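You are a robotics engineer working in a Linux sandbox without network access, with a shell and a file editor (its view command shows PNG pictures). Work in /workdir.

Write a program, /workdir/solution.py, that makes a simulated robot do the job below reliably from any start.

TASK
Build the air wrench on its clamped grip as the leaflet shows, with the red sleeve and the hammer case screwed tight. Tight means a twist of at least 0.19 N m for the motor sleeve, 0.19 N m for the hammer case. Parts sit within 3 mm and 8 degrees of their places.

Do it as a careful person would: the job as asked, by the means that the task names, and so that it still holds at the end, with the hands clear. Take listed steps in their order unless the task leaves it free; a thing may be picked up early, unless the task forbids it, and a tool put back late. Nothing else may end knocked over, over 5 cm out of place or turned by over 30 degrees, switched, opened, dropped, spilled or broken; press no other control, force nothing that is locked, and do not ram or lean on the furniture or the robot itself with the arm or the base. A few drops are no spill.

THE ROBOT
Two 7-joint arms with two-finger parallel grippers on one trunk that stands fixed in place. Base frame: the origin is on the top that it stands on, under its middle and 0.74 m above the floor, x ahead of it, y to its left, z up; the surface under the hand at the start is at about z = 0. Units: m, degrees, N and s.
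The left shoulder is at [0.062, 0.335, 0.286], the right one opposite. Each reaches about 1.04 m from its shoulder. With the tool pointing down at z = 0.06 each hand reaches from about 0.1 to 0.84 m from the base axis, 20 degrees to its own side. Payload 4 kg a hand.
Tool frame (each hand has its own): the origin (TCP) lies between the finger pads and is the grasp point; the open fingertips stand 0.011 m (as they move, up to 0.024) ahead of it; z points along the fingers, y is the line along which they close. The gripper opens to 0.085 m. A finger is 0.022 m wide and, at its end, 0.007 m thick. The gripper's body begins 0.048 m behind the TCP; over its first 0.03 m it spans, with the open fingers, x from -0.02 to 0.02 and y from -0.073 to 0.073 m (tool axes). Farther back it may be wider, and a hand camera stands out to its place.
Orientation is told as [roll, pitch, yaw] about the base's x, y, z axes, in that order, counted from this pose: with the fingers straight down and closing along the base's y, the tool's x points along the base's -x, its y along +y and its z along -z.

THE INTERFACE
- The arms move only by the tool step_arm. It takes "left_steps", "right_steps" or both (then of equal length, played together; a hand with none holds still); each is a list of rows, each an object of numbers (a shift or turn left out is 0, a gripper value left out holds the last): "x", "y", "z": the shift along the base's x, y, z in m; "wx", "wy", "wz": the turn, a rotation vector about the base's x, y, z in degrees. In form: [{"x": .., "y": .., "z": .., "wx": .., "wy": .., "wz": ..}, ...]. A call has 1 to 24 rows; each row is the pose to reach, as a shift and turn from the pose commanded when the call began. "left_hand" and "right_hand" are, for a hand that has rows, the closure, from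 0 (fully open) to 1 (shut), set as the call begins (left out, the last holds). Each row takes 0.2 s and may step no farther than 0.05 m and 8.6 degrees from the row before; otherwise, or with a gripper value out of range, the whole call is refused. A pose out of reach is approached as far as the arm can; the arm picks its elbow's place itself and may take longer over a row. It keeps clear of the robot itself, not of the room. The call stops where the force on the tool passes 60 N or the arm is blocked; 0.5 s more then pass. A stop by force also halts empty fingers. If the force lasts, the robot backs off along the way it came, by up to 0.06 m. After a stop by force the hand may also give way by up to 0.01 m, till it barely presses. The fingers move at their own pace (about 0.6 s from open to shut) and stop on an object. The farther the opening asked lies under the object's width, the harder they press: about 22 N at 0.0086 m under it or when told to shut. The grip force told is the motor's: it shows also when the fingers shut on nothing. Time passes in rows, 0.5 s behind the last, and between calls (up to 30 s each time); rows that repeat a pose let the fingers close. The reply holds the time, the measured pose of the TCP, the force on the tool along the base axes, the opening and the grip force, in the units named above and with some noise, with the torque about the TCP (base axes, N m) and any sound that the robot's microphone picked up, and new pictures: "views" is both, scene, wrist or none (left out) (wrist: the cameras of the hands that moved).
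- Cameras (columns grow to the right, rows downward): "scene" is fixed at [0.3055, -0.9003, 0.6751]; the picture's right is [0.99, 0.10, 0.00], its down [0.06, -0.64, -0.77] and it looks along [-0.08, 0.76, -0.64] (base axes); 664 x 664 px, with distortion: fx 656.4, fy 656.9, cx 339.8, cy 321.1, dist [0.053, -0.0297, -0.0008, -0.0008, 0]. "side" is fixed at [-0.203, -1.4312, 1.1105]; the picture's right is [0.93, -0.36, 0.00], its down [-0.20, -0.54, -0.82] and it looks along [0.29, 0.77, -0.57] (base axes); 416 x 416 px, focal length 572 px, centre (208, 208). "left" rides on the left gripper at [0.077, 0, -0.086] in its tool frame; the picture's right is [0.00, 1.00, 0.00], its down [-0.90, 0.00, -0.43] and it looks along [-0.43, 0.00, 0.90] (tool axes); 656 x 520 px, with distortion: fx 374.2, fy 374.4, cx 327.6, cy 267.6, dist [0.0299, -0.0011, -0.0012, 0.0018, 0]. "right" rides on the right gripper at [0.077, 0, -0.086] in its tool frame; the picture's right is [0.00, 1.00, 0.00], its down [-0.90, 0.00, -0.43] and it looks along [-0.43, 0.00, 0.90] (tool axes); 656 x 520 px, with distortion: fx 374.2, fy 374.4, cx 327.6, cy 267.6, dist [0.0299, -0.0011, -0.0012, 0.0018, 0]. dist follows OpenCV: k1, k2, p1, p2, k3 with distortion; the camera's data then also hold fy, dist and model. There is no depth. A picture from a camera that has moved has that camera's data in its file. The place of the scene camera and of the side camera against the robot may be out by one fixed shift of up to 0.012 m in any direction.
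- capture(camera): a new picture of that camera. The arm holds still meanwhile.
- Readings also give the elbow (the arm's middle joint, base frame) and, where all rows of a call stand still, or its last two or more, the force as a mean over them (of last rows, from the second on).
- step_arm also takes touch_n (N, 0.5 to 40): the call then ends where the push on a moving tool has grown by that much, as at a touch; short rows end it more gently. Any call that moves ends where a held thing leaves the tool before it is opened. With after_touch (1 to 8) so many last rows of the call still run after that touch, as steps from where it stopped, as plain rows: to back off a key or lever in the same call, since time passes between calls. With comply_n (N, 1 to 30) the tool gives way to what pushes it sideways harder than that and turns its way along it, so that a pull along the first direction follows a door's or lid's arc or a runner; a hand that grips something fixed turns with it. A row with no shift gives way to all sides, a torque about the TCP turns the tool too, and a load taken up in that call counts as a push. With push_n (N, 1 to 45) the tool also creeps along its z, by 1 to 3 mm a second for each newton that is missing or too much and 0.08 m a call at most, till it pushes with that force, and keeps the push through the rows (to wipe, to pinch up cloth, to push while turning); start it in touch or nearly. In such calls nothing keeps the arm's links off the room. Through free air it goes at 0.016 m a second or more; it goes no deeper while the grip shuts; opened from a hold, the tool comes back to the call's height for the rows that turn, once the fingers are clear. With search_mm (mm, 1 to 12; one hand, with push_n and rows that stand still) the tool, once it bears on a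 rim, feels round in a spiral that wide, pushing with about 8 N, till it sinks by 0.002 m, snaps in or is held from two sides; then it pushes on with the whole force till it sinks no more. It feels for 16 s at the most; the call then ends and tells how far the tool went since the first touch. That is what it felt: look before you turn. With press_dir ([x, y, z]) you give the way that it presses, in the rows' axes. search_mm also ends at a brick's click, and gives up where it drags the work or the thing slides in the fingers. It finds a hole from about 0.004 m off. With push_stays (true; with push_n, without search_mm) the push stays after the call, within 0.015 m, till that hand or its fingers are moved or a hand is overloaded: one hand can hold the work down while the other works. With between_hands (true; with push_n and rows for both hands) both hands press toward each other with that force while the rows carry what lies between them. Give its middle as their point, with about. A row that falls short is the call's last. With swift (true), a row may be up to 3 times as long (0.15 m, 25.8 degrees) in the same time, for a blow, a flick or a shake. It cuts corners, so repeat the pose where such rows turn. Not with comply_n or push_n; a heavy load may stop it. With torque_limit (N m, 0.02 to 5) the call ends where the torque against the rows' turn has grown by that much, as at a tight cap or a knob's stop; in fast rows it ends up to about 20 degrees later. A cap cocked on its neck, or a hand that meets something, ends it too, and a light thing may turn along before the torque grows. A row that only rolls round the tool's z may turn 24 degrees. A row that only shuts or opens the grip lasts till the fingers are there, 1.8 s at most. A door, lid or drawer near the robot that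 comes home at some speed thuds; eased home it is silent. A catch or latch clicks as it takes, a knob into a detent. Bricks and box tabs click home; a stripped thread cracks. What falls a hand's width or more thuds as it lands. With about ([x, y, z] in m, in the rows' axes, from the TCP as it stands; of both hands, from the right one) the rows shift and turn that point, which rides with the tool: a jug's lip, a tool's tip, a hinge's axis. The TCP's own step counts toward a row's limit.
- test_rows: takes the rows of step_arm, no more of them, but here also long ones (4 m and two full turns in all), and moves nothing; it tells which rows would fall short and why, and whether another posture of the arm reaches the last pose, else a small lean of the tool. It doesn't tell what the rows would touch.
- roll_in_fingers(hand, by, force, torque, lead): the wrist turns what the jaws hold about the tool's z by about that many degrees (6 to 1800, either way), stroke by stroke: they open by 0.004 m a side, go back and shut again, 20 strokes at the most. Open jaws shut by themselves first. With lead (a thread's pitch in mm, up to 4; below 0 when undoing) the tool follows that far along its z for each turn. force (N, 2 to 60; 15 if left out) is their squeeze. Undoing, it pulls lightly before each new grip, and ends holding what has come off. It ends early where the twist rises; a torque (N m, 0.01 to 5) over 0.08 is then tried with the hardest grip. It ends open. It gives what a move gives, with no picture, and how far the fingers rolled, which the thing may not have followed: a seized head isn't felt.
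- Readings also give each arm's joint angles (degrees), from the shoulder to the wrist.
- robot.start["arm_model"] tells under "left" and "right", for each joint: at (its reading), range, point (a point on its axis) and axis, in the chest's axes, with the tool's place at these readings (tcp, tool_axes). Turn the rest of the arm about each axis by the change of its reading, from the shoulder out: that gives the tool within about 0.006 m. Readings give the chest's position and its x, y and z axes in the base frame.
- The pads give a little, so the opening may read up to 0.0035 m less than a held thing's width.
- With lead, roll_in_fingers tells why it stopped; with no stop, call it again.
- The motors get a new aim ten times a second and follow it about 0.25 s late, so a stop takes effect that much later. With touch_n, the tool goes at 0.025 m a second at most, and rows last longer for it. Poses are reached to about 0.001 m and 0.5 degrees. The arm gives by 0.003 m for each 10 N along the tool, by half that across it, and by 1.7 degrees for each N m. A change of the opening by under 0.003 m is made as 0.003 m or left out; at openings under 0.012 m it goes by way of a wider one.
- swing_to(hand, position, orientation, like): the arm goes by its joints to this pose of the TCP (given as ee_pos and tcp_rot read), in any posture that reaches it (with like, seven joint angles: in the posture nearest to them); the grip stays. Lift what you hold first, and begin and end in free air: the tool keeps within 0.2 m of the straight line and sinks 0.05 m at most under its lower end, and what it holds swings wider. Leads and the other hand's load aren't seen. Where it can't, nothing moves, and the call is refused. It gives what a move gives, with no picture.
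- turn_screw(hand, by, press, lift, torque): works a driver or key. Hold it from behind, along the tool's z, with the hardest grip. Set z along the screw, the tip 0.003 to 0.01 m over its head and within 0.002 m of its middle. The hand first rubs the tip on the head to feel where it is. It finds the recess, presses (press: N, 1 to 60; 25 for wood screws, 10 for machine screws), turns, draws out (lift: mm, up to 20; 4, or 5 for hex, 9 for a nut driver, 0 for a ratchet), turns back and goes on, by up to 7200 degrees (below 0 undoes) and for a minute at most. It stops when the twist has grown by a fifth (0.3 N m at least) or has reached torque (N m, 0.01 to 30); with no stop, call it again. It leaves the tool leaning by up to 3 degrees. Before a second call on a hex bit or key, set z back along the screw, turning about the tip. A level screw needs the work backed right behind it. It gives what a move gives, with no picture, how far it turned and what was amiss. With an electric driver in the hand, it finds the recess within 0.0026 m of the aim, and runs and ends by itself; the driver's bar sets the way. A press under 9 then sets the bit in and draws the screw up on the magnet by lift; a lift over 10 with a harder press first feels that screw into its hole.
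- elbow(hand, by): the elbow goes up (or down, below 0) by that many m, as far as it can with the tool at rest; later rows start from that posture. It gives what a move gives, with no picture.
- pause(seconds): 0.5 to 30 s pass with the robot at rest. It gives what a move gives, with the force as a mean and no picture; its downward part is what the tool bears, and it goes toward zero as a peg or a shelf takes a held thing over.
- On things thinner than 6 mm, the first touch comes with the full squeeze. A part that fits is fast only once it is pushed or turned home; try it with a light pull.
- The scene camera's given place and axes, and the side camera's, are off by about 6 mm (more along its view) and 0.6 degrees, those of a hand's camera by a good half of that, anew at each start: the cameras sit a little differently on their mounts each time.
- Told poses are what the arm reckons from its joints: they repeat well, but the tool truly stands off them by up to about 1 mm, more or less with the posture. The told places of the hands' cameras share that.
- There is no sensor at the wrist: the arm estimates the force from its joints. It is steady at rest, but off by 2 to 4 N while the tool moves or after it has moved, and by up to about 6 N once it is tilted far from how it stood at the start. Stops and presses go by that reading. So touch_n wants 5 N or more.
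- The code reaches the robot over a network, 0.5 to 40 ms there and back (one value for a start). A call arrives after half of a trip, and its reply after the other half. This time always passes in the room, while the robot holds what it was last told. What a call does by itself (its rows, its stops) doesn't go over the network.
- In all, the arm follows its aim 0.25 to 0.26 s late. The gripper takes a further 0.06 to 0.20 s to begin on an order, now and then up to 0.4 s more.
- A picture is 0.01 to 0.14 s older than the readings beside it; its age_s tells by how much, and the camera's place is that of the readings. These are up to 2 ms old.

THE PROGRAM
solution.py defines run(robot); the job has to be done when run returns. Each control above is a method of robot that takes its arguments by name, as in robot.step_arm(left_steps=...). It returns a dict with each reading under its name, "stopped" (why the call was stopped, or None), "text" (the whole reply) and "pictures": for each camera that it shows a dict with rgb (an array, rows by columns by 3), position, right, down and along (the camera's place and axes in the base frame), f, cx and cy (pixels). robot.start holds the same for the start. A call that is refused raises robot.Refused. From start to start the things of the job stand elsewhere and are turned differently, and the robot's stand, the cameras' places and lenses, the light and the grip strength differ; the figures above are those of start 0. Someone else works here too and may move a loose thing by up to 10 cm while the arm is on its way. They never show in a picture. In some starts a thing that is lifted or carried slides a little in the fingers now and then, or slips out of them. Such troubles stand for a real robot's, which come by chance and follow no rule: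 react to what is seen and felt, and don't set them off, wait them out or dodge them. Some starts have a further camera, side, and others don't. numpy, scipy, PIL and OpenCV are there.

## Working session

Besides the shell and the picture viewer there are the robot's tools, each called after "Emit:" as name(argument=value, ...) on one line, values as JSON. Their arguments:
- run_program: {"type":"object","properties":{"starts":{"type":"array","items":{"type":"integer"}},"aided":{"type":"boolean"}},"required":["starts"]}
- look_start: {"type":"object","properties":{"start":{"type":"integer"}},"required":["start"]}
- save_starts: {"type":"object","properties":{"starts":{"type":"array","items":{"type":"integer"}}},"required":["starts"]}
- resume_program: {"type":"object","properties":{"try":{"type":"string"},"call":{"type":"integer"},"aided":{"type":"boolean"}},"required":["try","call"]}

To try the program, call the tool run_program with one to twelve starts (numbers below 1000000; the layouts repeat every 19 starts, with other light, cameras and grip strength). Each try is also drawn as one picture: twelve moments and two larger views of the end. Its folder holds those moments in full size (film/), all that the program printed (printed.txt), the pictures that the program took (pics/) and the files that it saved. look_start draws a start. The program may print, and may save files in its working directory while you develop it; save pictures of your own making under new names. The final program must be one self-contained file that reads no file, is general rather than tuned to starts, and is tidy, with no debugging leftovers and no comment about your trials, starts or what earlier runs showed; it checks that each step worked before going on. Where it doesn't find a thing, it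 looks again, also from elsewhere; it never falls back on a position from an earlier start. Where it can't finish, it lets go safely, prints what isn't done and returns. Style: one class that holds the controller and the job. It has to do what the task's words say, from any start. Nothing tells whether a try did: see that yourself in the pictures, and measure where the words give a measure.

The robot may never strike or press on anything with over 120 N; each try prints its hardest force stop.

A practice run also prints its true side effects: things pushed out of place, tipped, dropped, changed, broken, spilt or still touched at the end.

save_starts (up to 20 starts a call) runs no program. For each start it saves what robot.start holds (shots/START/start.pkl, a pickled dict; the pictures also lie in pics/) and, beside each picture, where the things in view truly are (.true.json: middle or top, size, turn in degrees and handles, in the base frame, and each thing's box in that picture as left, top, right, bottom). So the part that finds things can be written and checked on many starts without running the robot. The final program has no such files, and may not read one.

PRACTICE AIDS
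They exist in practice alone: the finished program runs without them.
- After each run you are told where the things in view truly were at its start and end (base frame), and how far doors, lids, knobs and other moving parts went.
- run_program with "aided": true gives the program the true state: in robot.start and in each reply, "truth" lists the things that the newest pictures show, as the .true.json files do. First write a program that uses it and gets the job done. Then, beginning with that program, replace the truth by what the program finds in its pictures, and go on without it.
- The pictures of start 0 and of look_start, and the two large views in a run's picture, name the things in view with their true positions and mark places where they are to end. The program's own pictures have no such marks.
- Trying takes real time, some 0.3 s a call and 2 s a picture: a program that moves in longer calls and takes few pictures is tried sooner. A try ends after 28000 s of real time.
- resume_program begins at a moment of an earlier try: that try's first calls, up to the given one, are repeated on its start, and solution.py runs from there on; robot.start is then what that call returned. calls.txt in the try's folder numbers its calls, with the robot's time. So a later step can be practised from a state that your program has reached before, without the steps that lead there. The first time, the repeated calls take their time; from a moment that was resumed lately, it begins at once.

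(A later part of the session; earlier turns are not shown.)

```bash
cd /workdir; ls; wc -l src/*.py; ls runs | tail -15
```

```text
dev
my
pics
runs
shots
solution.py
src
src_v1
start0
  169 src/00_base.py
   96 src/10_shapes.py
  126 src/12_kinds.py
   54 src/14_maps.py
   34 src/16_steps.py
  237 src/20_class.py
  191 src/30_vision.py
  194 src/32_find.py
  211 src/40_plan.py
  405 src/50_job.py
 1717 total
009_start8
009_start9
010_start0
010_start1
010_start8
011_start0
011_start1
011_start12
011_start13
011_start14
011_start15
011_start16
011_start17
011_start18
011_start3
```

```bash
cd /workdir; cat src/00_base.py src/10_shapes.py src/12_kinds.py
```

```text
"""Builds the air wrench on its clamped grip, part by part, as the leaflet shows.

The hand cameras are calibrated on the grip, every part is found and measured by
fitting its edges, and each step is looked at before the next one begins.
Shapes are written in millimetres; everything else is in m, degrees and N.
"""
import math
from itertools import product
from types import SimpleNamespace

import cv2
import numpy as np
from numpy.linalg import inv, norm
from scipy.spatial.transform import Rotation

MM = 0.001
X, Y, Z = np.eye(3)
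DOWN = np.diag([-1.0, 1.0, -1.0])
HANDS = ("left", "right")
TIGHT = 0.3  # N m; the job asks for 0.19


def record(**fields):
    """Named fields; a record is equal only to itself."""
    return SimpleNamespace(identity=object(), **fields)


def other_than(hand):
    return HANDS[hand == "left"]


# ---------------------------------------------------------------- geometry

def unit(v):
    return v / (norm(v, axis=-1, keepdims=True) + 1e-12)


def turn(axis, degrees):
    return Rotation.from_rotvec(np.multiply.outer(np.radians(degrees), axis)).as_matrix()


def rotvec(R):
    return Rotation.from_matrix(R).as_rotvec(degrees=True)


def frame(p=(0, 0, 0), R=np.eye(3)):
    T = np.zeros(np.broadcast_shapes(np.shape(p)[:-1], np.shape(R)[:-2]) + (4, 4))
    T[..., :3, :3], T[..., :3, 3], T[..., 3, 3] = R, p, 1
    return T


def spin(degrees):
    return frame(R=turn(Z, degrees))


def shifted(T, by):
    return frame(T[..., :3, 3] + by, T[..., :3, :3])


def turned(T, R, about):
    """The pose turned by R about a point."""
    return frame(about, R) @ frame(-np.asarray(about)) @ T


def apply(T, points):
    origin = T[:3, 3] if T.ndim == 2 else T[:, None, :3, 3]
    return np.asarray(points, float) @ np.swapaxes(T[..., :3, :3], -1, -2) + origin


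def wrap(degrees, period=360):
    return (degrees + period / 2) % period - period / 2


def bearing_of(v):
    return math.degrees(math.atan2(v[1], v[0]))


def corners(low, high):
    return np.array([[x, y, z] for x in (low[0], high[0]) for y in (low[1], high[1])
                     for z in (low[2], high[2])], float)


def box_skin(low, high, step):
    """Points all over the outside of a box."""
    ticks = [np.linspace(a, b, math.ceil((b - a) / step) + 1) for a, b in zip(low, high)]
    points = np.stack(np.meshgrid(*ticks), -1).reshape(-1, 3)
    return points[((points == low) | (points == high)).any(1)] * MM


def ring(radius, z, x=0, y=0, oval=(1, 1)):
    """Edge samples (point, tangent) of a level circle or oval."""
    rx, ry = radius * np.array(oval)
    count = int(np.clip(rx * 2.6, 14, 60))
    a = (np.arange(count) + 0.5) * 2 * np.pi / count
    c, s = np.cos(a), np.sin(a)
    return np.c_[(x + rx * c) * MM, (y + ry * s) * MM, 0 * a + z * MM, -s, c, 0 * a]


def line(a, b, count=None):
    """Edge samples (point, tangent) of a straight edge."""
    a, b = np.array(a, float), np.array(b, float)
    count = count or int(np.clip(norm(b - a) / 2, 3, 24))
    along = (np.arange(count) + 0.5) / count
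    return np.c_[(a + np.outer(along, b - a)) * MM, np.tile(unit(b - a), (count, 1))]


def tube(outer, bottom, top, inner=0, x=0, y=0):
    return outer, bottom, top, inner, x, y


def flanks(body, eye):
    """The two straight outlines of a tube as seen from a point."""
    radius, bottom, top, _, x, y = body
    to_eye = eye[:2] / MM - [x, y]
    half = math.acos(min(1.0, radius / (norm(to_eye) + 1e-9)))
    feet = [(x + radius * math.cos(a), y + radius * math.sin(a))
            for a in math.atan2(to_eye[1], to_eye[0]) + np.array([-half, half])]
    return np.vstack([line((*foot, bottom), (*foot, top)) for foot in feet])


def hidden(tubes, points, eye):
    """Which points lie behind one of the tubes."""
    if not len(tubes):
        return np.zeros(len(points), bool)
    outer, bottom, top, inner, x, y = np.array(tubes, float).T * MM
    skin = 0.3 * MM
    ray = eye - points
    rise = np.where(abs(ray[:, 2:]) < 1e-9, 1e-9, ray[:, 2:])
    a, b = (bottom + skin - points[:, 2:]) / rise, (top - skin - points[:, 2:]) / rise
    enter, leave = np.maximum(np.minimum(a, b), 0), np.minimum(np.maximum(a, b), 1)
    px, py = points[:, :1] - x, points[:, 1:2] - y

    def radius(t):
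        return np.hypot(px + t * ray[:, :1], py + t * ray[:, 1:2])

    flat = (ray[:, :2] ** 2).sum(1, keepdims=True) + 1e-12
    nearest = np.clip(-(px * ray[:, :1] + py * ray[:, 1:2]) / flat, enter, leave)
    in_wall = (inner == 0) | (np.maximum(radius(enter), radius(leave)) > inner + skin)
    return ((enter < leave) & (radius(nearest) < outer - skin) & in_wall).any(1)


def inside(tubes, points):
    """Which points lie within the outer wall of one of the tubes."""
    x, y, z = np.moveaxis(points / MM, -1, 0)
    return np.any([(np.hypot(x - a, y - b) < outer) & (z > bottom) & (z < top)
                   for outer, bottom, top, _, a, b in tubes], 0)


def sample(image, uv, mode=cv2.INTER_LINEAR):
    uv = np.asarray(uv, np.float32)
    return cv2.remap(image, uv[..., 0], uv[..., 1], mode)


def robust_step(J, residual, weight, state, scale):
    """One reweighted least-squares step; the parameters have unit priors about -state."""
    step = np.zeros(J.shape[1])
    for _ in range(5):
        w = weight / (1 + ((residual - J @ step) / scale) ** 2)
        step = np.linalg.solve(J.T @ (J * w[:, None]) + np.eye(len(step)),
                               J.T @ (w * residual) - state)
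    return step


def twisted(T, twist):
    """The pose moved by a shift and a turn about its own origin, both in base axes."""
    return frame(T[:3, 3] + twist[:3],
                 Rotation.from_rotvec(twist[3:6], degrees=True).as_matrix() @ T[:3, :3])


# ------------------------------------------------------------------ shapes

def shape(tubes, edges, sides=None, **facts):
    """A body for the cameras: tubes that hide, fixed edges, and tubes with straight outlines."""
    return record(tubes=tubes, edges=np.vstack(edges),
                  sides=tubes if sides is None else sides, **facts)


def skin(tubes):
    """Points all over the outside of some tubes."""
    points = []
    for outer, bottom, top, _, x, y in tubes:
        rings = [(outer, z) for z in np.linspace(bottom, top, int((top - bottom) / 1.4) + 2)]
        rings += [(r, z) for r in np.arange(0.3, outer, 1.4) for z in (bottom, top)]
        for r, z in rings:
            a = np.linspace(0, 2 * np.pi, int(4.5 * r) + 4)
            points.append(np.c_[x + r * np.cos(a), y + r * np.sin(a), 0 * a + z])
    return np.vstack(points) * MM


def fingertip(width):
    """How far the fingertips stand ahead of the TCP at this opening."""
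    return 0.0109 + 0.94 * (math.sqrt(0.05715 ** 2 - (width / 2 - 0.0049) ** 2) - 0.043)


def finger_hulls(width):
    """Convex pieces of the gripper that its own camera sees, in the tool frame."""
    tip, gap = fingertip(width), width / 2
    hulls = [corners((-0.02, -0.042, -0.08), (0.02, 0.042, -0.048))]
    for side in ([1, 1, 1], [1, -1, 1]):
        link = np.vstack([corners((-0.015, gap + 0.005, tip - 0.052), (0.015, gap + 0.032, tip - 0.042)),
                          corners((-0.02, 0.005, -0.09), (0.02, 0.072, -0.07))])
        hulls += [corners((-0.011, gap, tip - 0.038), (0.011, gap + 0.0075, tip)) * side,
                  corners((-0.011, gap, tip - 0.045), (0.011, gap + 0.0135, tip - 0.007)) * side,
                  link * side]
    return hulls


def finger_skin(opening, width):
    """Points on both fingers while they close from an opening to a width, in the tool frame."""
    gap, tip = opening / 2 / MM, fingertip(width) / MM
    finger = np.vstack([box_skin((-11, gap - 2, tip - 14), (11, gap + 7.5, tip), 4),
                        box_skin((-11, gap + 4, tip - 40), (11, gap + 13.5, tip - 7), 6),
                        box_skin((-15, gap + 5, tip - 55), (15, gap + 32, tip - 39), 8),
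                        box_skin((-20, gap - 2, tip - 54), (20, gap + 14, tip - 42), 8)])
    return np.vstack([finger, finger * [1, -1, 1]])


def hand_skin():
    """Points on the palm, the cameras and the wrist, in the tool frame."""
    a = np.radians(np.arange(0, 360, 20))
    rings = [np.c_[r * np.cos(a), r * np.sin(a), 0 * a - back] * MM
             for r, backs in ((38, range(103, 170, 15)), (48, range(170, 360, 20))) for back in backs]
    return np.vstack(rings + [box_skin(low, high, 14) for low, high in (
        ((-20, -42, -103), (20, 42, -48)), ((-20, -72, -90), (20, 72, -62)), ((40, -15, -116), (97, 15, -80)),
        ((35, -45, -170), (82, 45, -137)), ((-56, -18, -122), (-33, 18, -83)))])


def grip_shape():
    """The clamped grip: x along the handle, z from the bench."""
    tubes = [tube(29.9, 0, 32), tube(25.3, 0, 36), tube(25.3, 36, 40.5, 15.4)]
    tubes += [tube(2, 40, 100, 0, 0, y) for y in (-24, 24)]
    tubes += [tube(17, 0, 33, 0, x) for x in range(42, 120, 12)]
    tubes += [tube(10, 0, 38, 0, 96, y) for y in (-23, -8, 8, 23)]
    edges = [ring(29.9, 32.1), ring(25.33, 40.5), ring(15.38, 40.5), line((-40, -35, 6), (-40, 35, 6))]
    for side in (-1, 1):
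        edges += [ring(5.2, 8, -32, 37 * side), ring(5.2, 8, 136, 37 * side), ring(6.1, 39.6, 96, 23 * side),
                  line((-35, 45.8 * side, 6), (125, 45.8 * side, 6))]
    tops = [np.mgrid[x0:x1:1.4, y0:y1:1.4, z:z + 1].reshape(3, -1).T * MM for x0, x1, y0, y1, z in (
        (-41, 145, -46, 47, 6), (25, 135, -17, 18, 38), (85, 107, -31, 32, 44), (135, 163, -7, 8, 27))]
    bolts = [tube(5.2, 6, 12, 0, x, y) for x in (-32, 136) for y in (-37, 37)]
    return shape(tubes, edges, [tube(1.94, 42, 93, 0, 0, y) for y in (-24, 24)],
                 skin=np.vstack([skin(tubes + bolts), *tops]))


def pad_shape(side):
    """The light side face of an open finger pad, with spots that are light and dark, in the tool frame."""
    edges = [line((11, y * side, -24), (11, y * side, 7)) for y in (44.35, 49.45)]
    edges += [line((11, 44.8 * side, z), (11, 49 * side, z), 12) for z in (-25.86, 8.4)]

    def spots(ys, top, end):
        sides = [line((11, y * side, -24), (11, y * side, top)) for y in ys]
        return np.vstack(sides + [line((11, 45 * side, end), (11, 49 * side, end), 8)])[:, :3]

    return shape([], edges, light=spots((45, 48.8), 6, -25.2), dark=spots((43.7, 50.2), -2, -26.6))


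GRIP, PADS, HAND_SKIN = grip_shape(), (pad_shape(-1), pad_shape(1)), hand_skin()

# The robot's own stand as balls (x, y, z, radius): the trunk with its foot, and the two arms' bases.
STAND = np.array([[0, 0, z, 0.045 if z < 0.09 else 0.025] for z in np.arange(0.02, 0.9, 0.03)]
                 + [[0.06, y, z, 0.047] for y in (-0.33, 0.33) for z in np.arange(0.02, 0.3, 0.03)])


# ------------------------------------------------------------------- parts

def notches(z):
    edges = []
    for side in (-1, 1):
        edges += [line((22.3 * side, y, z), (25.3 * side, y, z), 5) for y in (-2.35, 2.35)]
        edges.append(line((21.6 * side, -1.8, z), (21.6 * side, 1.8, z), 5))
    return edges


def slots(z):
    pair = np.vstack([line((9, y, z), (18, y, z), 6) for y in (-2.2, 2.2)])
    return [np.c_[pair[:, :3] @ R.T, pair[:, 3:] @ R.T] for R in turn(Z, np.arange(0, 360, 60))]


def block(x, y, bottom, top):
    """The twelve edges of a box, given by its least and greatest x and y."""
    edges = [line((a, b, bottom), (a, b, top)) for a in x for b in y]
    for z in (bottom, top):
        edges += [line((x[0], b, z), (x[1], b, z), 6) for b in y]
        edges += [line((a, y[0], z), (a, y[1], z), 4) for a in x]
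    return edges


def standing(material, level, outer, inner=0, tilt=0):
    """A way to stand, and the coloured ring (its level and radii) that gives it away from above."""
    return record(material=material, tilt=tilt, R=turn(Y, tilt), level=level * MM, ring=(outer, inner))


def lying(material, tilt=90, roll=90):
    """A way to lie or lean, by the angle of the part's axis from the vertical."""
    return record(material=material, tilt=tilt, R=turn(Y, tilt) @ turn(Z, roll), level=None, ring=None)


def hold(width, level, depth, azimuths=range(0, 360, 10), sides=(0, -8, 8), endwise=False):
    """A place to grip a part: its width and level there, and how far the fingertips pass that.

    It lists the grasps by azimuth, by pitch (the tool's angle to the part's axis) and by the shift along the pads.
    """
    pitches = (90,) if endwise else (0, 15, 30, 35, 40, 45, 50, 55, 65, 75, 90, 105, 120, 130, 135, 145, 165, 180)
    grasps = np.array(list(product(azimuths, {wrap(side * pitch) for pitch in pitches for side in (1, -1)}, sides)))
    return record(width=width * MM, centre=Z * level * MM, depth=depth * MM, grasps=grasps,
                  R=turn(Z, grasps[:, 0]) @ turn(X if endwise else Y, grasps[:, 1]) @ DOWN)


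def kind(name, tubes, edges, ways, holds, sides=None, period=0, usual=1, reversible=False, rolls=True):
    """A sort of part. Its frame has z along its axis, from the end that goes in first.

    ways are the ways in which it rests, the usual ones first. It is built in by the first of its holds.
    period is the turn after which it looks the same (0: any).
    """
    points, height = skin(tubes), max(t[2] for t in tubes) * MM
    material = " ".join(way.material for way in ways)
    leanings = [lying(material, tilt) for tilt in range(13, 90 if reversible else 180, 13)
                if all(abs(tilt - way.tilt) > 8 for way in ways)]
    for way in ways + leanings:
        way.T = frame(R=way.R) @ frame(-Z * height / 2)
        way.T = shifted(way.T, -Z * apply(way.T, points)[:, 2].min())
        way.level = way.level or apply(way.T, Z * height / 2)[2] + 0.002
    return shape(tubes, edges, sides, name=name, ways=ways, usual=ways[:usual], leanings=leanings, holds=holds,
                 period=period, reversible=reversible, rolls=rolls, skin=points, height=height,
                 radius=norm(points[:, :2], axis=1).max())


def plate(name, material, pocket_up):
    flat, hollow = (0, 12) if pocket_up else (12, 0)
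    tubes = [tube(25.9, *sorted((flat, 6)), 6.5), tube(25.9, *sorted((6, hollow)), 14.4)]
    edges = [ring(25.8, 11.9), ring(25.8, 0.1), ring(7.25, flat), ring(15.3, hollow), ring(6.4, 6)]
    ways = [standing(material, 12, 25, 16), standing(material, 12, 25, 16, 180), lying(material)]
    return kind(name, tubes, edges + notches(12) + notches(0), ways, [hold(52, 7, 4.5)], period=180)


BEARING = kind(
    "bearing", [tube(13.9, 0, 10, 6.2)],
    [ring(r, z) for z in (0, 10) for r in (11.78, 8.16)] + [ring(r, z) for z in (0.5, 9.5) for r in (13.75, 6.5)],
    [standing("red wall brown", 10, 12, 8), lying("grey")], [hold(28, 8, 3), hold(28, 5, 3)], reversible=True)
BRONZE, ALLOY = plate("bronze plate", "brass wood", False), plate("alloy plate", "grey", True)
ROTOR = kind(
    "rotor", [tube(5.9, 0, 12.5), tube(18.9, 12.5, 52.3), tube(5.9, 52.3, 82)],
    [ring(18.9, 12.8), ring(18.9, 52.3), ring(4.7, 82.3), ring(5, 0)] + slots(52.3) + slots(12.5),
    [standing("grey", 52, 18), lying("grey")], [hold(12, 66, 8), hold(38, 38, 9)], period=60)
CYLINDER = kind(
    "cylinder", [tube(25.9, 0, 40, 20.5)],
    [ring(25.85, z) for z in (0.1, 39.9)] + [ring(1, z, oval=(20.3, 22)) for z in (0, 40)] + notches(40) + notches(0),
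    [standing("grey", 40, 26, 21), lying("grey")], [hold(52, 25, 8)], period=180, reversible=True)
VANE = kind(
    "vane", [tube(1.5, 0, 40, 0, x) for x in (-4, -2, 0, 2, 4)], block((-5.5, 5.5), (-1.5, 1.5), 0, 40),
    [standing("brown", 40, 3), lying("brown")],
    [hold(3, 34, 5, (0, 180), (-4.5, 4.5)), hold(11, 31, 5, (90, 270)), hold(40, 20, 3, (90, 270), endwise=True)],
    sides=[], period=180, reversible=True, rolls=False)
SLEEVE = kind(
    "sleeve", [tube(30, 0, 82, 27)], [ring(r, z) for z in (0, 82) for r in (29.95, 27.4)],
    [lying("red"), standing("red", 82, 30, 26)], [hold(60, 60, 9), hold(60, 41, 7)], usual=2, reversible=True)
CAGE = kind(
    "cage", [tube(21.95, 0, 22, 6), tube(21.95, 22, 43.6, 9.45)],
    [ring(21.9, 43.5), ring(21.9, 0.3), ring(9.45, 43.6), ring(5.9, 22), ring(6.5, 0)]
    + [ring(4.42, 43.6, x) for x in (-15.55, 15.55)],
    [standing("grey", 44, 21, 10), standing("grey", 44, 21, 8, 180), lying("grey")],
    [hold(44, 28, 8), hold(44, 18, 8)], period=180)
PIN = kind(
    "pin", [tube(3.9, 0, 29.3)], [ring(3.25, 29.3), ring(3.9, 0.6)], [standing("grey", 29, 3.2), lying("grey")],
    [hold(8, 23, 5), hold(8, 27, 2.5), hold(29.5, 14.6, 3, endwise=True)], reversible=True)
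BUSH = kind(
    "bush", [tube(8.8, 0, 12, 4.5)], [ring(r, z) for z in (0.2, 11.8) for r in (8.72, 4.6)],
    [standing("brass wood", 12, 8.5, 4.5), lying("brass wood")],
    [hold(18, 9, 3.5), hold(12, 6, 7, endwise=True)], reversible=True)
SPRING = kind(
    "spring", [tube(8.3, 0, 18, 6.5)], [ring(r, z) for z in (0.5, 18) for r in (8.3, 6.5)],
    [standing("grey", 17, 8, 5.5), lying("grey")], [hold(16.6, 14, 4), hold(18, 9, 7, endwise=True)], reversible=True)
ANVIL = kind(
    "anvil", [tube(3.8, 0, 27), tube(14, 27, 37), tube(10, 37, 65), tube(6.4, 65, 81.5),
              tube(5, 27, 37, 0, 15), tube(5, 27, 37, 0, -15)],
    [ring(3.8, 1), ring(14, 27), ring(14, 37), ring(10, 65)] + block((-6.35, 6.35), (-6.35, 6.35), 66, 81.5)
    + block((13, 20), (-4.8, 4.8), 27, 37) + block((-20, -13), (-4.8, 4.8), 27, 37),
    [lying("grey", 96.6), lying("grey", 105, 0)],
    [hold(20, 55, 5), hold(7.6, 13, 6), hold(12.7, 76, 5, range(0, 360, 90))],
    sides=[tube(3.8, 1, 27), tube(10, 37, 65)], period=180, rolls=False)
CASE = kind(
    "case", [tube(26.2, 0, 8, 23), tube(29.8, 8, 16, 23), tube(27.7, 16, 40, 23), tube(27.2, 40, 59, 23),
             tube(23, 59, 65, 11), tube(15.45, 65, 82, 11)],
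    [ring(25.5, 0), ring(23, 0), ring(29.7, 8), ring(22, 65), ring(15.4, 81.5)],
    [lying("grey", 94.2), standing("grey", 62, 26), standing("grey", 78, 27, 22, 180)],
    [hold(54.5, 48, 9), hold(55.4, 32, 7)], usual=2)
KINDS = (SLEEVE, BRONZE, CASE, ROTOR, CYLINDER, CAGE, ALLOY, ANVIL, BEARING, BUSH, VANE, SPRING, PIN)

# Materials by their colour against the bench: log(red / green), log(blue / green).
MATERIALS = {"bench": (0.0, 0.0), "grey": (0.19, 0.14), "blue": (0.02, 0.3), "brass": (0.42, -0.52),
             "wood": (0.42, -0.25), "brown": (0.66, -0.22), "red": (0.7, 0.02), "wall": (0.42, 0.15)}
```

```bash
cd /workdir; cat src/14_maps.py src/16_steps.py src/20_class.py
```

```text
# -------------------------------------------------------------------- maps

CELL = 2 * MM
MAP_ORIGIN = np.array([-0.128, -0.8])
MAP_SHAPE = (512, 800)


def cells_of(points):
    cells = np.round((points[..., :2] - MAP_ORIGIN) / CELL).astype(int).clip(0, np.array(MAP_SHAPE) - 1)
    return cells[..., 0], cells[..., 1]


def relief(points):
    """A map with the height of the highest point in each cell."""
    heights = np.zeros(MAP_SHAPE, np.float32)
    np.maximum.at(heights, cells_of(points), points[:, 2])
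    return heights


def grown(layer, by):
    size = 2 * round(by / CELL) + 1
    layer = layer.astype(np.uint8) if layer.dtype == bool else layer
    return cv2.dilate(layer, cv2.getStructuringElement(cv2.MORPH_ELLIPSE, (size, size)))


def opened(mask, radius):
    """The mask without what is too narrow for a disc of this radius."""
    return grown(1 - grown(mask == 0, radius), radius)


def middle_of(part):
    return apply(part.T, Z * part.sort.height / 2)


def upright(part):
    return abs(part.T[2, 2]) > 0.995


def points_of(part):
    return apply(part.T, part.sort.skin)


def overlap(part, other):
    """Whether two parts would take up the same piece of the bench."""
    a, b = (set(zip(*cells_of(points_of(p)[::3]))) for p in (part, other))
    return len(a & b) > 0.2 * min(len(a), len(b))


def around(point, radius):
    """The cells of the map that lie this near to a point."""
    row, column = (int(index) for index in cells_of(np.asarray(point)))
    return cv2.circle(np.zeros(MAP_SHAPE, np.uint8), (column, row), round(radius / CELL), 1, -1)


# ------------------------------------------------------------- the leaflet

def step(sort, z, entry, host, yaw=0, at=(0, 0), free=None, across=90, outside=0, pitches=(0,), lead=0, rides=False):
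    """One part's seat in the grip's frame, and the way in.

    From the level entry on it may touch something; at the level free it is let go to slide home, or screwed.
    host is the earlier step that it is lined up with; if it rides on that, it turns with it.
    across bounds the angle between the jaws' travel and the handle, outside keeps the tool off the axis,
    and lead is the pitch of its thread.
    """
    return record(sort=sort, seat=frame(np.array([*at, z]) * MM, turn(Z, yaw)), entry=entry * MM, host=host,
                  free=(free or z) * MM, bears=bool(lead or not free), across=across, outside=outside * MM,
                  pitches=pitches, lead=lead, rides=rides, done=False)


def leaflet():
    bearing = step(BEARING, 36.5, 40.5, None, across=20)
    bronze = step(BRONZE, 40.5, 101, None, 90, across=20)
    rotor = step(ROTOR, 40.3, 52.5, bronze)
    cylinder = step(CYLINDER, 52.5, 101, rotor, 90, across=50)
    vanes = [step(VANE, 52.5, 92.5, rotor, yaw, 14.4 * turn(Z, yaw)[:2, 0], free=74, outside=18, rides=True)
             for yaw in range(0, 360, 60)]
    alloy = step(ALLOY, 92.5, 122.5, rotor, 90, across=50)
    upper = step(BEARING, 98.5, 122.5, alloy, free=100.5)
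    sleeve = step(SLEEVE, 32.5, 105, alloy, free=37, lead=1.5)
    cage = step(CAGE, 108.5, 122.5, upper, 90)
    pins = [step(PIN, 123, 152.5, cage, at=(0, y), free=136, rides=True) for y in (-15.55, 15.55)]
    bush = step(BUSH, 122.5, 152.5, cage, free=148)
    spring = step(SPRING, 134.5, 152.5, cage, free=143.5)
    anvil = step(ANVIL, 125.5, 153, cage, 90, pitches=(40, 45, 50, 55))
    case = step(CASE, 106.5, 207, cage, free=111.5, lead=1.5)
    return [bearing, bronze, rotor, cylinder, *vanes, alloy, upper, sleeve, cage, *pins, bush, spring, anvil, case]


class Builder:
    """The controller and the job. InterruptedError ends one attempt, RuntimeError the whole job."""

    def __init__(self, robot):
        self.robot, self.state = robot, robot.start
        self.arm = {hand: self.read_arm(hand) for hand in HANDS}
        self.aim = {hand: self.pose(hand) for hand in HANDS}
        self.mount = {hand: inv(self.pose(hand)) @ self.told_camera(robot.start["pictures"][hand])
                      for hand in HANDS}
        self.bench = -0.0006
        self.room = np.zeros(MAP_SHAPE, np.float32)
        self.wood = np.zeros(MAP_SHAPE, np.uint8)
        self.grip = {}
        self.parts = []
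        self.steps = leaflet()
        self.held = None
        self.rest = {"left": self.station(0.4, 0.26), "right": self.station(0.4, -0.52)}
        self.parked = set()
        self.trail = None
        self.phantoms = []

    def log(self, *words):  #D
        def show(w):  #D
            if isinstance(w, np.ndarray): return "[" + " ".join("%.1f" % x for x in w.ravel()) + "]"  #D
            return "%.2f" % w if isinstance(w, float) else str(w)  #D
        with open("log.txt", "a") as f: print("%.0f" % self.state["time"], *map(show, words), file=f)  #D
  #D
    # ------------------------------------------------------------ the arms

    def pose(self, hand):
        R = Rotation.from_euler("xyz", self.state[hand + "_tcp_rot"], degrees=True).as_matrix()
        return frame(self.state[hand + "_ee_pos"], R @ DOWN)

    def width(self, hand):
        return self.state[hand + "_gripper_width"]

    def joints(self, hand):
        return np.array([self.state[hand + "_joint angles"]])

    def read_arm(self, hand):
        model = self.state["arm_model"][hand]
        arm = record(at=np.array(model["at"]), range=np.array(model["range"]), axes=unit(np.array(model["axis"])),
                     points=np.vstack([model["point"], model["tcp"]]) + self.state["chest position"],
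                     tool=np.array(model["tool_axes"]).T)
        points, axes, tool = (value[0] for value in self.chain(arm, np.zeros((1, 7))))
        arm.signs, arm.upright = np.round(axes.sum(1)), tool[:3, :3]
        arm.shoulder, arm.lengths = np.r_[points[0, :2], points[1, 2]], np.diff(points[1::2, 2])
        return arm

    @staticmethod
    def chain(arm, joints):
        """The joints' places and axes and the tool's pose, for rows of joint angles."""
        R, points, axes = np.tile(np.eye(3), (len(joints), 1, 1)), [np.tile(arm.points[0], (len(joints), 1))], []
        for j, axis in enumerate(arm.axes):
            axes.append(R @ axis)
            R = R @ turn(axis, joints[:, j] - arm.at[j])
            points.append(points[-1] + R @ (arm.points[j + 1] - arm.points[j]))
        return np.stack(points, 1), np.stack(axes, 1), frame(points[-1], R @ arm.tool)

    def postures(self, hand, tools):
        """Joint angles with the elbow up for these tool poses, and the degrees left to the nearest limit."""
        arm = self.arm[hand]
        upper, fore, wrist = arm.lengths
        reach = tools[:, :3, 3] - wrist * tools[:, :3, 2] - arm.shoulder
        length = norm(reach, axis=1)
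        bend = np.arccos(np.clip((length ** 2 - upper ** 2 - fore ** 2) / (2 * upper * fore), -1, 1))
        lean = np.arccos(reach[:, 2] / length) - np.arctan2(fore * np.sin(bend), upper + fore * np.cos(bend))
        heading, lean, bend = np.degrees([np.arctan2(reach[:, 1], reach[:, 0]), lean, bend])
        M = np.swapaxes(turn(Z, heading) @ turn(Y, lean + bend), 1, 2) @ tools[:, :3, :3] @ arm.upright.T
        hand_joints = np.degrees(np.c_[np.arctan2(M[:, 1, 2], M[:, 0, 2]), np.arccos(np.clip(M[:, 2, 2], -1, 1)),
                                       np.arctan2(M[:, 2, 1], -M[:, 2, 0])])
        flipped = abs(hand_joints[:, 0]) > 110
        hand_joints[flipped] = hand_joints[flipped] * [1, -1, 1] + [180, 0, 180]
        joints = wrap(np.c_[heading, lean, 0 * lean, bend, hand_joints] * arm.signs)
        spare = np.minimum(joints - arm.range[:, 0], arm.range[:, 1] - joints) * [1, 1, 1, 2, 1, 1, 0.6]
        return joints, np.minimum(spare.min(1), bend - 20)

    def links(self, hand, joints):
        """Points along the arm from above the shoulder to the palm, for rows of joint angles."""
        points = self.chain(self.arm[hand], joints)[0]
        return np.stack([points[:, j] + share * (points[:, j + 2] - points[:, j])
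                         for j, shares in ((1, (0.4, 0.55, 0.7, 0.85)), (3, (0, 0.2, 0.4, 0.6, 0.8)),
                                           (5, (0, 0.2, 0.4, 0.6, 0.8))) for share in shares], 1)

    # --------------------------------------------------------------- moving

    @staticmethod
    def between(A, B, stride):
        shift, twist = B[:3, 3] - A[:3, 3], rotvec(B[:3, :3] @ A[:3, :3].T)
        count = max(1, math.ceil(norm(shift) / stride), math.ceil(norm(twist) / 8))
        return [twisted(A, np.r_[shift, twist] * (k + 1) / count) for k in range(count)]

    def rows(self, hand, poses):
        A = self.aim[hand]
        return [dict(zip(("x", "y", "z", "wx", "wy", "wz"),
                         map(float, np.r_[T[:3, 3] - A[:3, 3], rotvec(T[:3, :3] @ A[:3, :3].T)]))) for T in poses]

    def move(self, hand, goal, stride=0.04, opening=None, **options):
        """Goes straight to a pose, by so much a row; whether a touch ended it early."""
        poses = self.between(self.aim[hand], goal, stride)
        if opening is not None:
            options[hand + "_hand"] = float(np.clip(1 - opening / 0.085, 0, 1))
        for first in range(0, len(poses), 24):
            start, part = self.aim[hand], poses[first:first + 24]
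            self.state = self.robot.step_arm(**{hand + "_steps": self.rows(hand, part)}, **options)
            if self.state["stopped"] and "on the row's line" in self.state["text"]:
                way = part[-1][:3, 3] - start[:3, 3]
                share = (self.pose(hand)[:3, 3] - start[:3, 3]) @ way / (way @ way + 1e-12)
                self.aim[hand] = shifted(part[-1], (np.clip(share, 0, 1) - 1) * way)
                self.check_hold()
                return True
            self.check_arrival(hand, part[-1])
        return False

    def check_arrival(self, hand, goal):
        stopped, here = self.state["stopped"], self.pose(hand)
        short = norm(here[:3, 3] - goal[:3, 3]) > 0.008 or norm(rotvec(here[:3, :3] @ goal[:3, :3].T)) > 3
        self.aim[hand] = here if stopped or short else goal
        self.parked.discard(hand)
        if stopped or short: self.log("STOP", hand, (stopped or "")[:90], (here[:3, 3] - goal[:3, 3]) / MM, here[:3, 3] / MM, "" if stopped else self.state["text"][-400:])  #D
        self.check_hold()
        if stopped or short:
            raise InterruptedError(f"the {hand} arm was held up")

    def check_hold(self):
        """Gives the held part up as lost when the fingers no longer stand as wide as it is."""
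        held = self.held
        if held and not -min(0.005, 0.7 * held.width) < self.width(held.hand) - held.width < 0.0025:
            self.held, self.trail = None, apply(self.pose(held.hand) @ held.T, Z * held.sort.height / 2)
            self.log("LOST", held.sort.name, self.width(held.hand) / MM, self.trail / MM)  #D
            raise InterruptedError(f"the {held.sort.name} is not in the fingers")

    def nudge(self, hand, by, **options):
        return self.move(hand, shifted(self.aim[hand], by), **options)

    def trim(self, hand, goal, within):
        """Corrects the aim till the tool reads this near to the goal across the vertical."""
        for _ in range(3):
            miss = (goal[:3, 3] - self.pose(hand)[:3, 3]) * [1, 1, 0]
            self.log("    trim", miss[:2] / MM, rotvec(goal[:3, :3] @ self.pose(hand)[:3, :3].T))  #D
            if norm(miss) < within:
                break
            self.nudge(hand, miss)

    def swing(self, hand, goal, joints=None, splits=3):
        """Goes to a pose by the joints; a swing that is refused is made in halves."""
        joints = self.postures(hand, goal[None])[0] if joints is None else joints
        orientation = Rotation.from_matrix(goal[:3, :3] @ DOWN).as_euler("xyz", degrees=True)
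        before, t0 = self.joints(hand), self.state["time"]  #D
        try:
            self.state = self.robot.swing_to(hand=hand, position=goal[:3, 3].tolist(),
                                             orientation=orientation.tolist(), like=joints[0].tolist())
        except self.robot.Refused as refusal:
            self.log("REFUSED", refusal, self.joints(hand), joints)  #D
            if not splits:
                raise InterruptedError(f"the {hand} arm finds no way") from refusal
            middle = (self.joints(hand) + joints) / 2
            self.swing(hand, self.chain(self.arm[hand], middle)[2][0], middle, splits - 1)
            self.swing(hand, goal, joints, splits - 1)
        else:
            self.log("    swing", hand, abs(self.joints(hand) - before).max(), self.state["time"] - t0, self.joints(hand), abs(self.joints(hand) - joints).max())  #D
            self.check_arrival(hand, goal)

    def route(self, hand, start, goal):
        """The least raised ends between which a swing clears all that is known, and whether it does."""
        points = [finger_skin(self.width(hand), self.width(hand))[::3], HAND_SKIN[::2]]
        if self.held and self.held.hand == hand:
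            points.append(apply(self.held.T, self.held.sort.skin[::9]))
        heights = self.heights()
        tall = heights * (heights > 0.31)
        ceiling = np.maximum(grown(heights - tall, 0.02).clip(0.04, None) + 0.02, grown(tall, 0.004))
        options = []
        for lifts in sorted(product((0, 0.03, 0.06, 0.1, 0.15, 0.21, 0.28), repeat=2), key=sum):
            ends = np.array([shifted(T, Z * lift) for T, lift in zip((start, goal), lifts)])
            joints, spare = self.postures(hand, ends)
            swept = apply(self.chain(self.arm[hand], np.linspace(*joints, 40))[2], np.vstack(points))
            fouls = (swept[..., 2] < ceiling[cells_of(swept)]).sum() + 1000 * ((spare < 2) & np.array(lifts, bool)).sum()
            options.append((fouls, ends))
            if not fouls:
                break
        fouls, ends = min(options, key=lambda option: option[0])
        return ends, not fouls

    def cross(self, hand, goal, opening=None):
        """Goes up, across and down to a pose; by way of the open bench where the direct way isn't clear."""
        ends, clear = self.route(hand, self.aim[hand], goal)
        stops = [goal]
        if not clear:
            self.log("  DETOUR")  #D
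            stops.insert(0, self.station(0.42, 0.45 * (self.arm[hand].shoulder[1] + goal[1, 3]) / 2, 0.38))
        for stop in stops:
            if not clear:
                ends, _ = self.route(hand, self.aim[hand], stop)
            if ends[0][2, 3] > self.aim[hand][2, 3] + 0.002:
                self.move(hand, ends[0], 0.025)
            self.swing(hand, ends[1])
        if ends[1][2, 3] > goal[2, 3] + 0.002 or opening:
            self.move(hand, goal, 0.025, opening)

    def travel(self, hand, goal, opening=None):
        self.park(other_than(hand))
        self.cross(hand, goal, opening)

    @staticmethod
    def station(x, y, z=0.4, pitch=0):
        """The tool's pose that puts its camera at this place."""
        return frame([x, y, z], turn(Y, pitch) @ turn(Z, 180) @ DOWN) @ frame([-0.077, 0, 0.086])

    def park(self, hand):
        if hand not in self.parked:
            self.cross(hand, self.rest[hand])
            self.parked.add(hand)

    def look(self, hand):
        reply = self.robot.capture(camera=hand)
        self.state = {**self.state, **reply}
        idle = other_than(hand)
        arm = self.links(idle, self.joints(idle))[0]
        view = self.make_view(reply["pictures"][hand], hand, self.pose(hand), self.width(hand),
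                              np.vstack([STAND, np.c_[arm, np.full(len(arm), 0.06)]]))
        self.save(view)  #D
        return view

    def save(self, view):  #D
        import pickle  #D
        self.shots = getattr(self, "shots", 0) + 1  #D
        self.log("    look", self.shots)  #D
        keep = {k: getattr(view, k) for k in ("hand", "tool", "width", "focal", "centre", "dist")}  #D
        with open("views.pkl", "ab") as f:  #D
            pickle.dump(dict(keep, n=self.shots, truth=self.state.get('truth'), mount=dict(self.mount), grip=dict(self.grip), bench=self.bench,  #D
                             held=self.held and (self.held.sort.name, self.held.T),  #D
                             parts=[(p.sort.name, '', p.T) for p in self.parts], room=self.shots == 15 and (self.room, self.wood),  #D
                             stack=[(s.sort.name, s.seat) for s in self.steps if s.done],  #D
                             jpg=cv2.imencode(".jpg", view.soft, [1, 97, cv2.IMWRITE_JPEG_SAMPLING_FACTOR, cv2.IMWRITE_JPEG_SAMPLING_FACTOR_444])[1]), f)  #D
  #D
```

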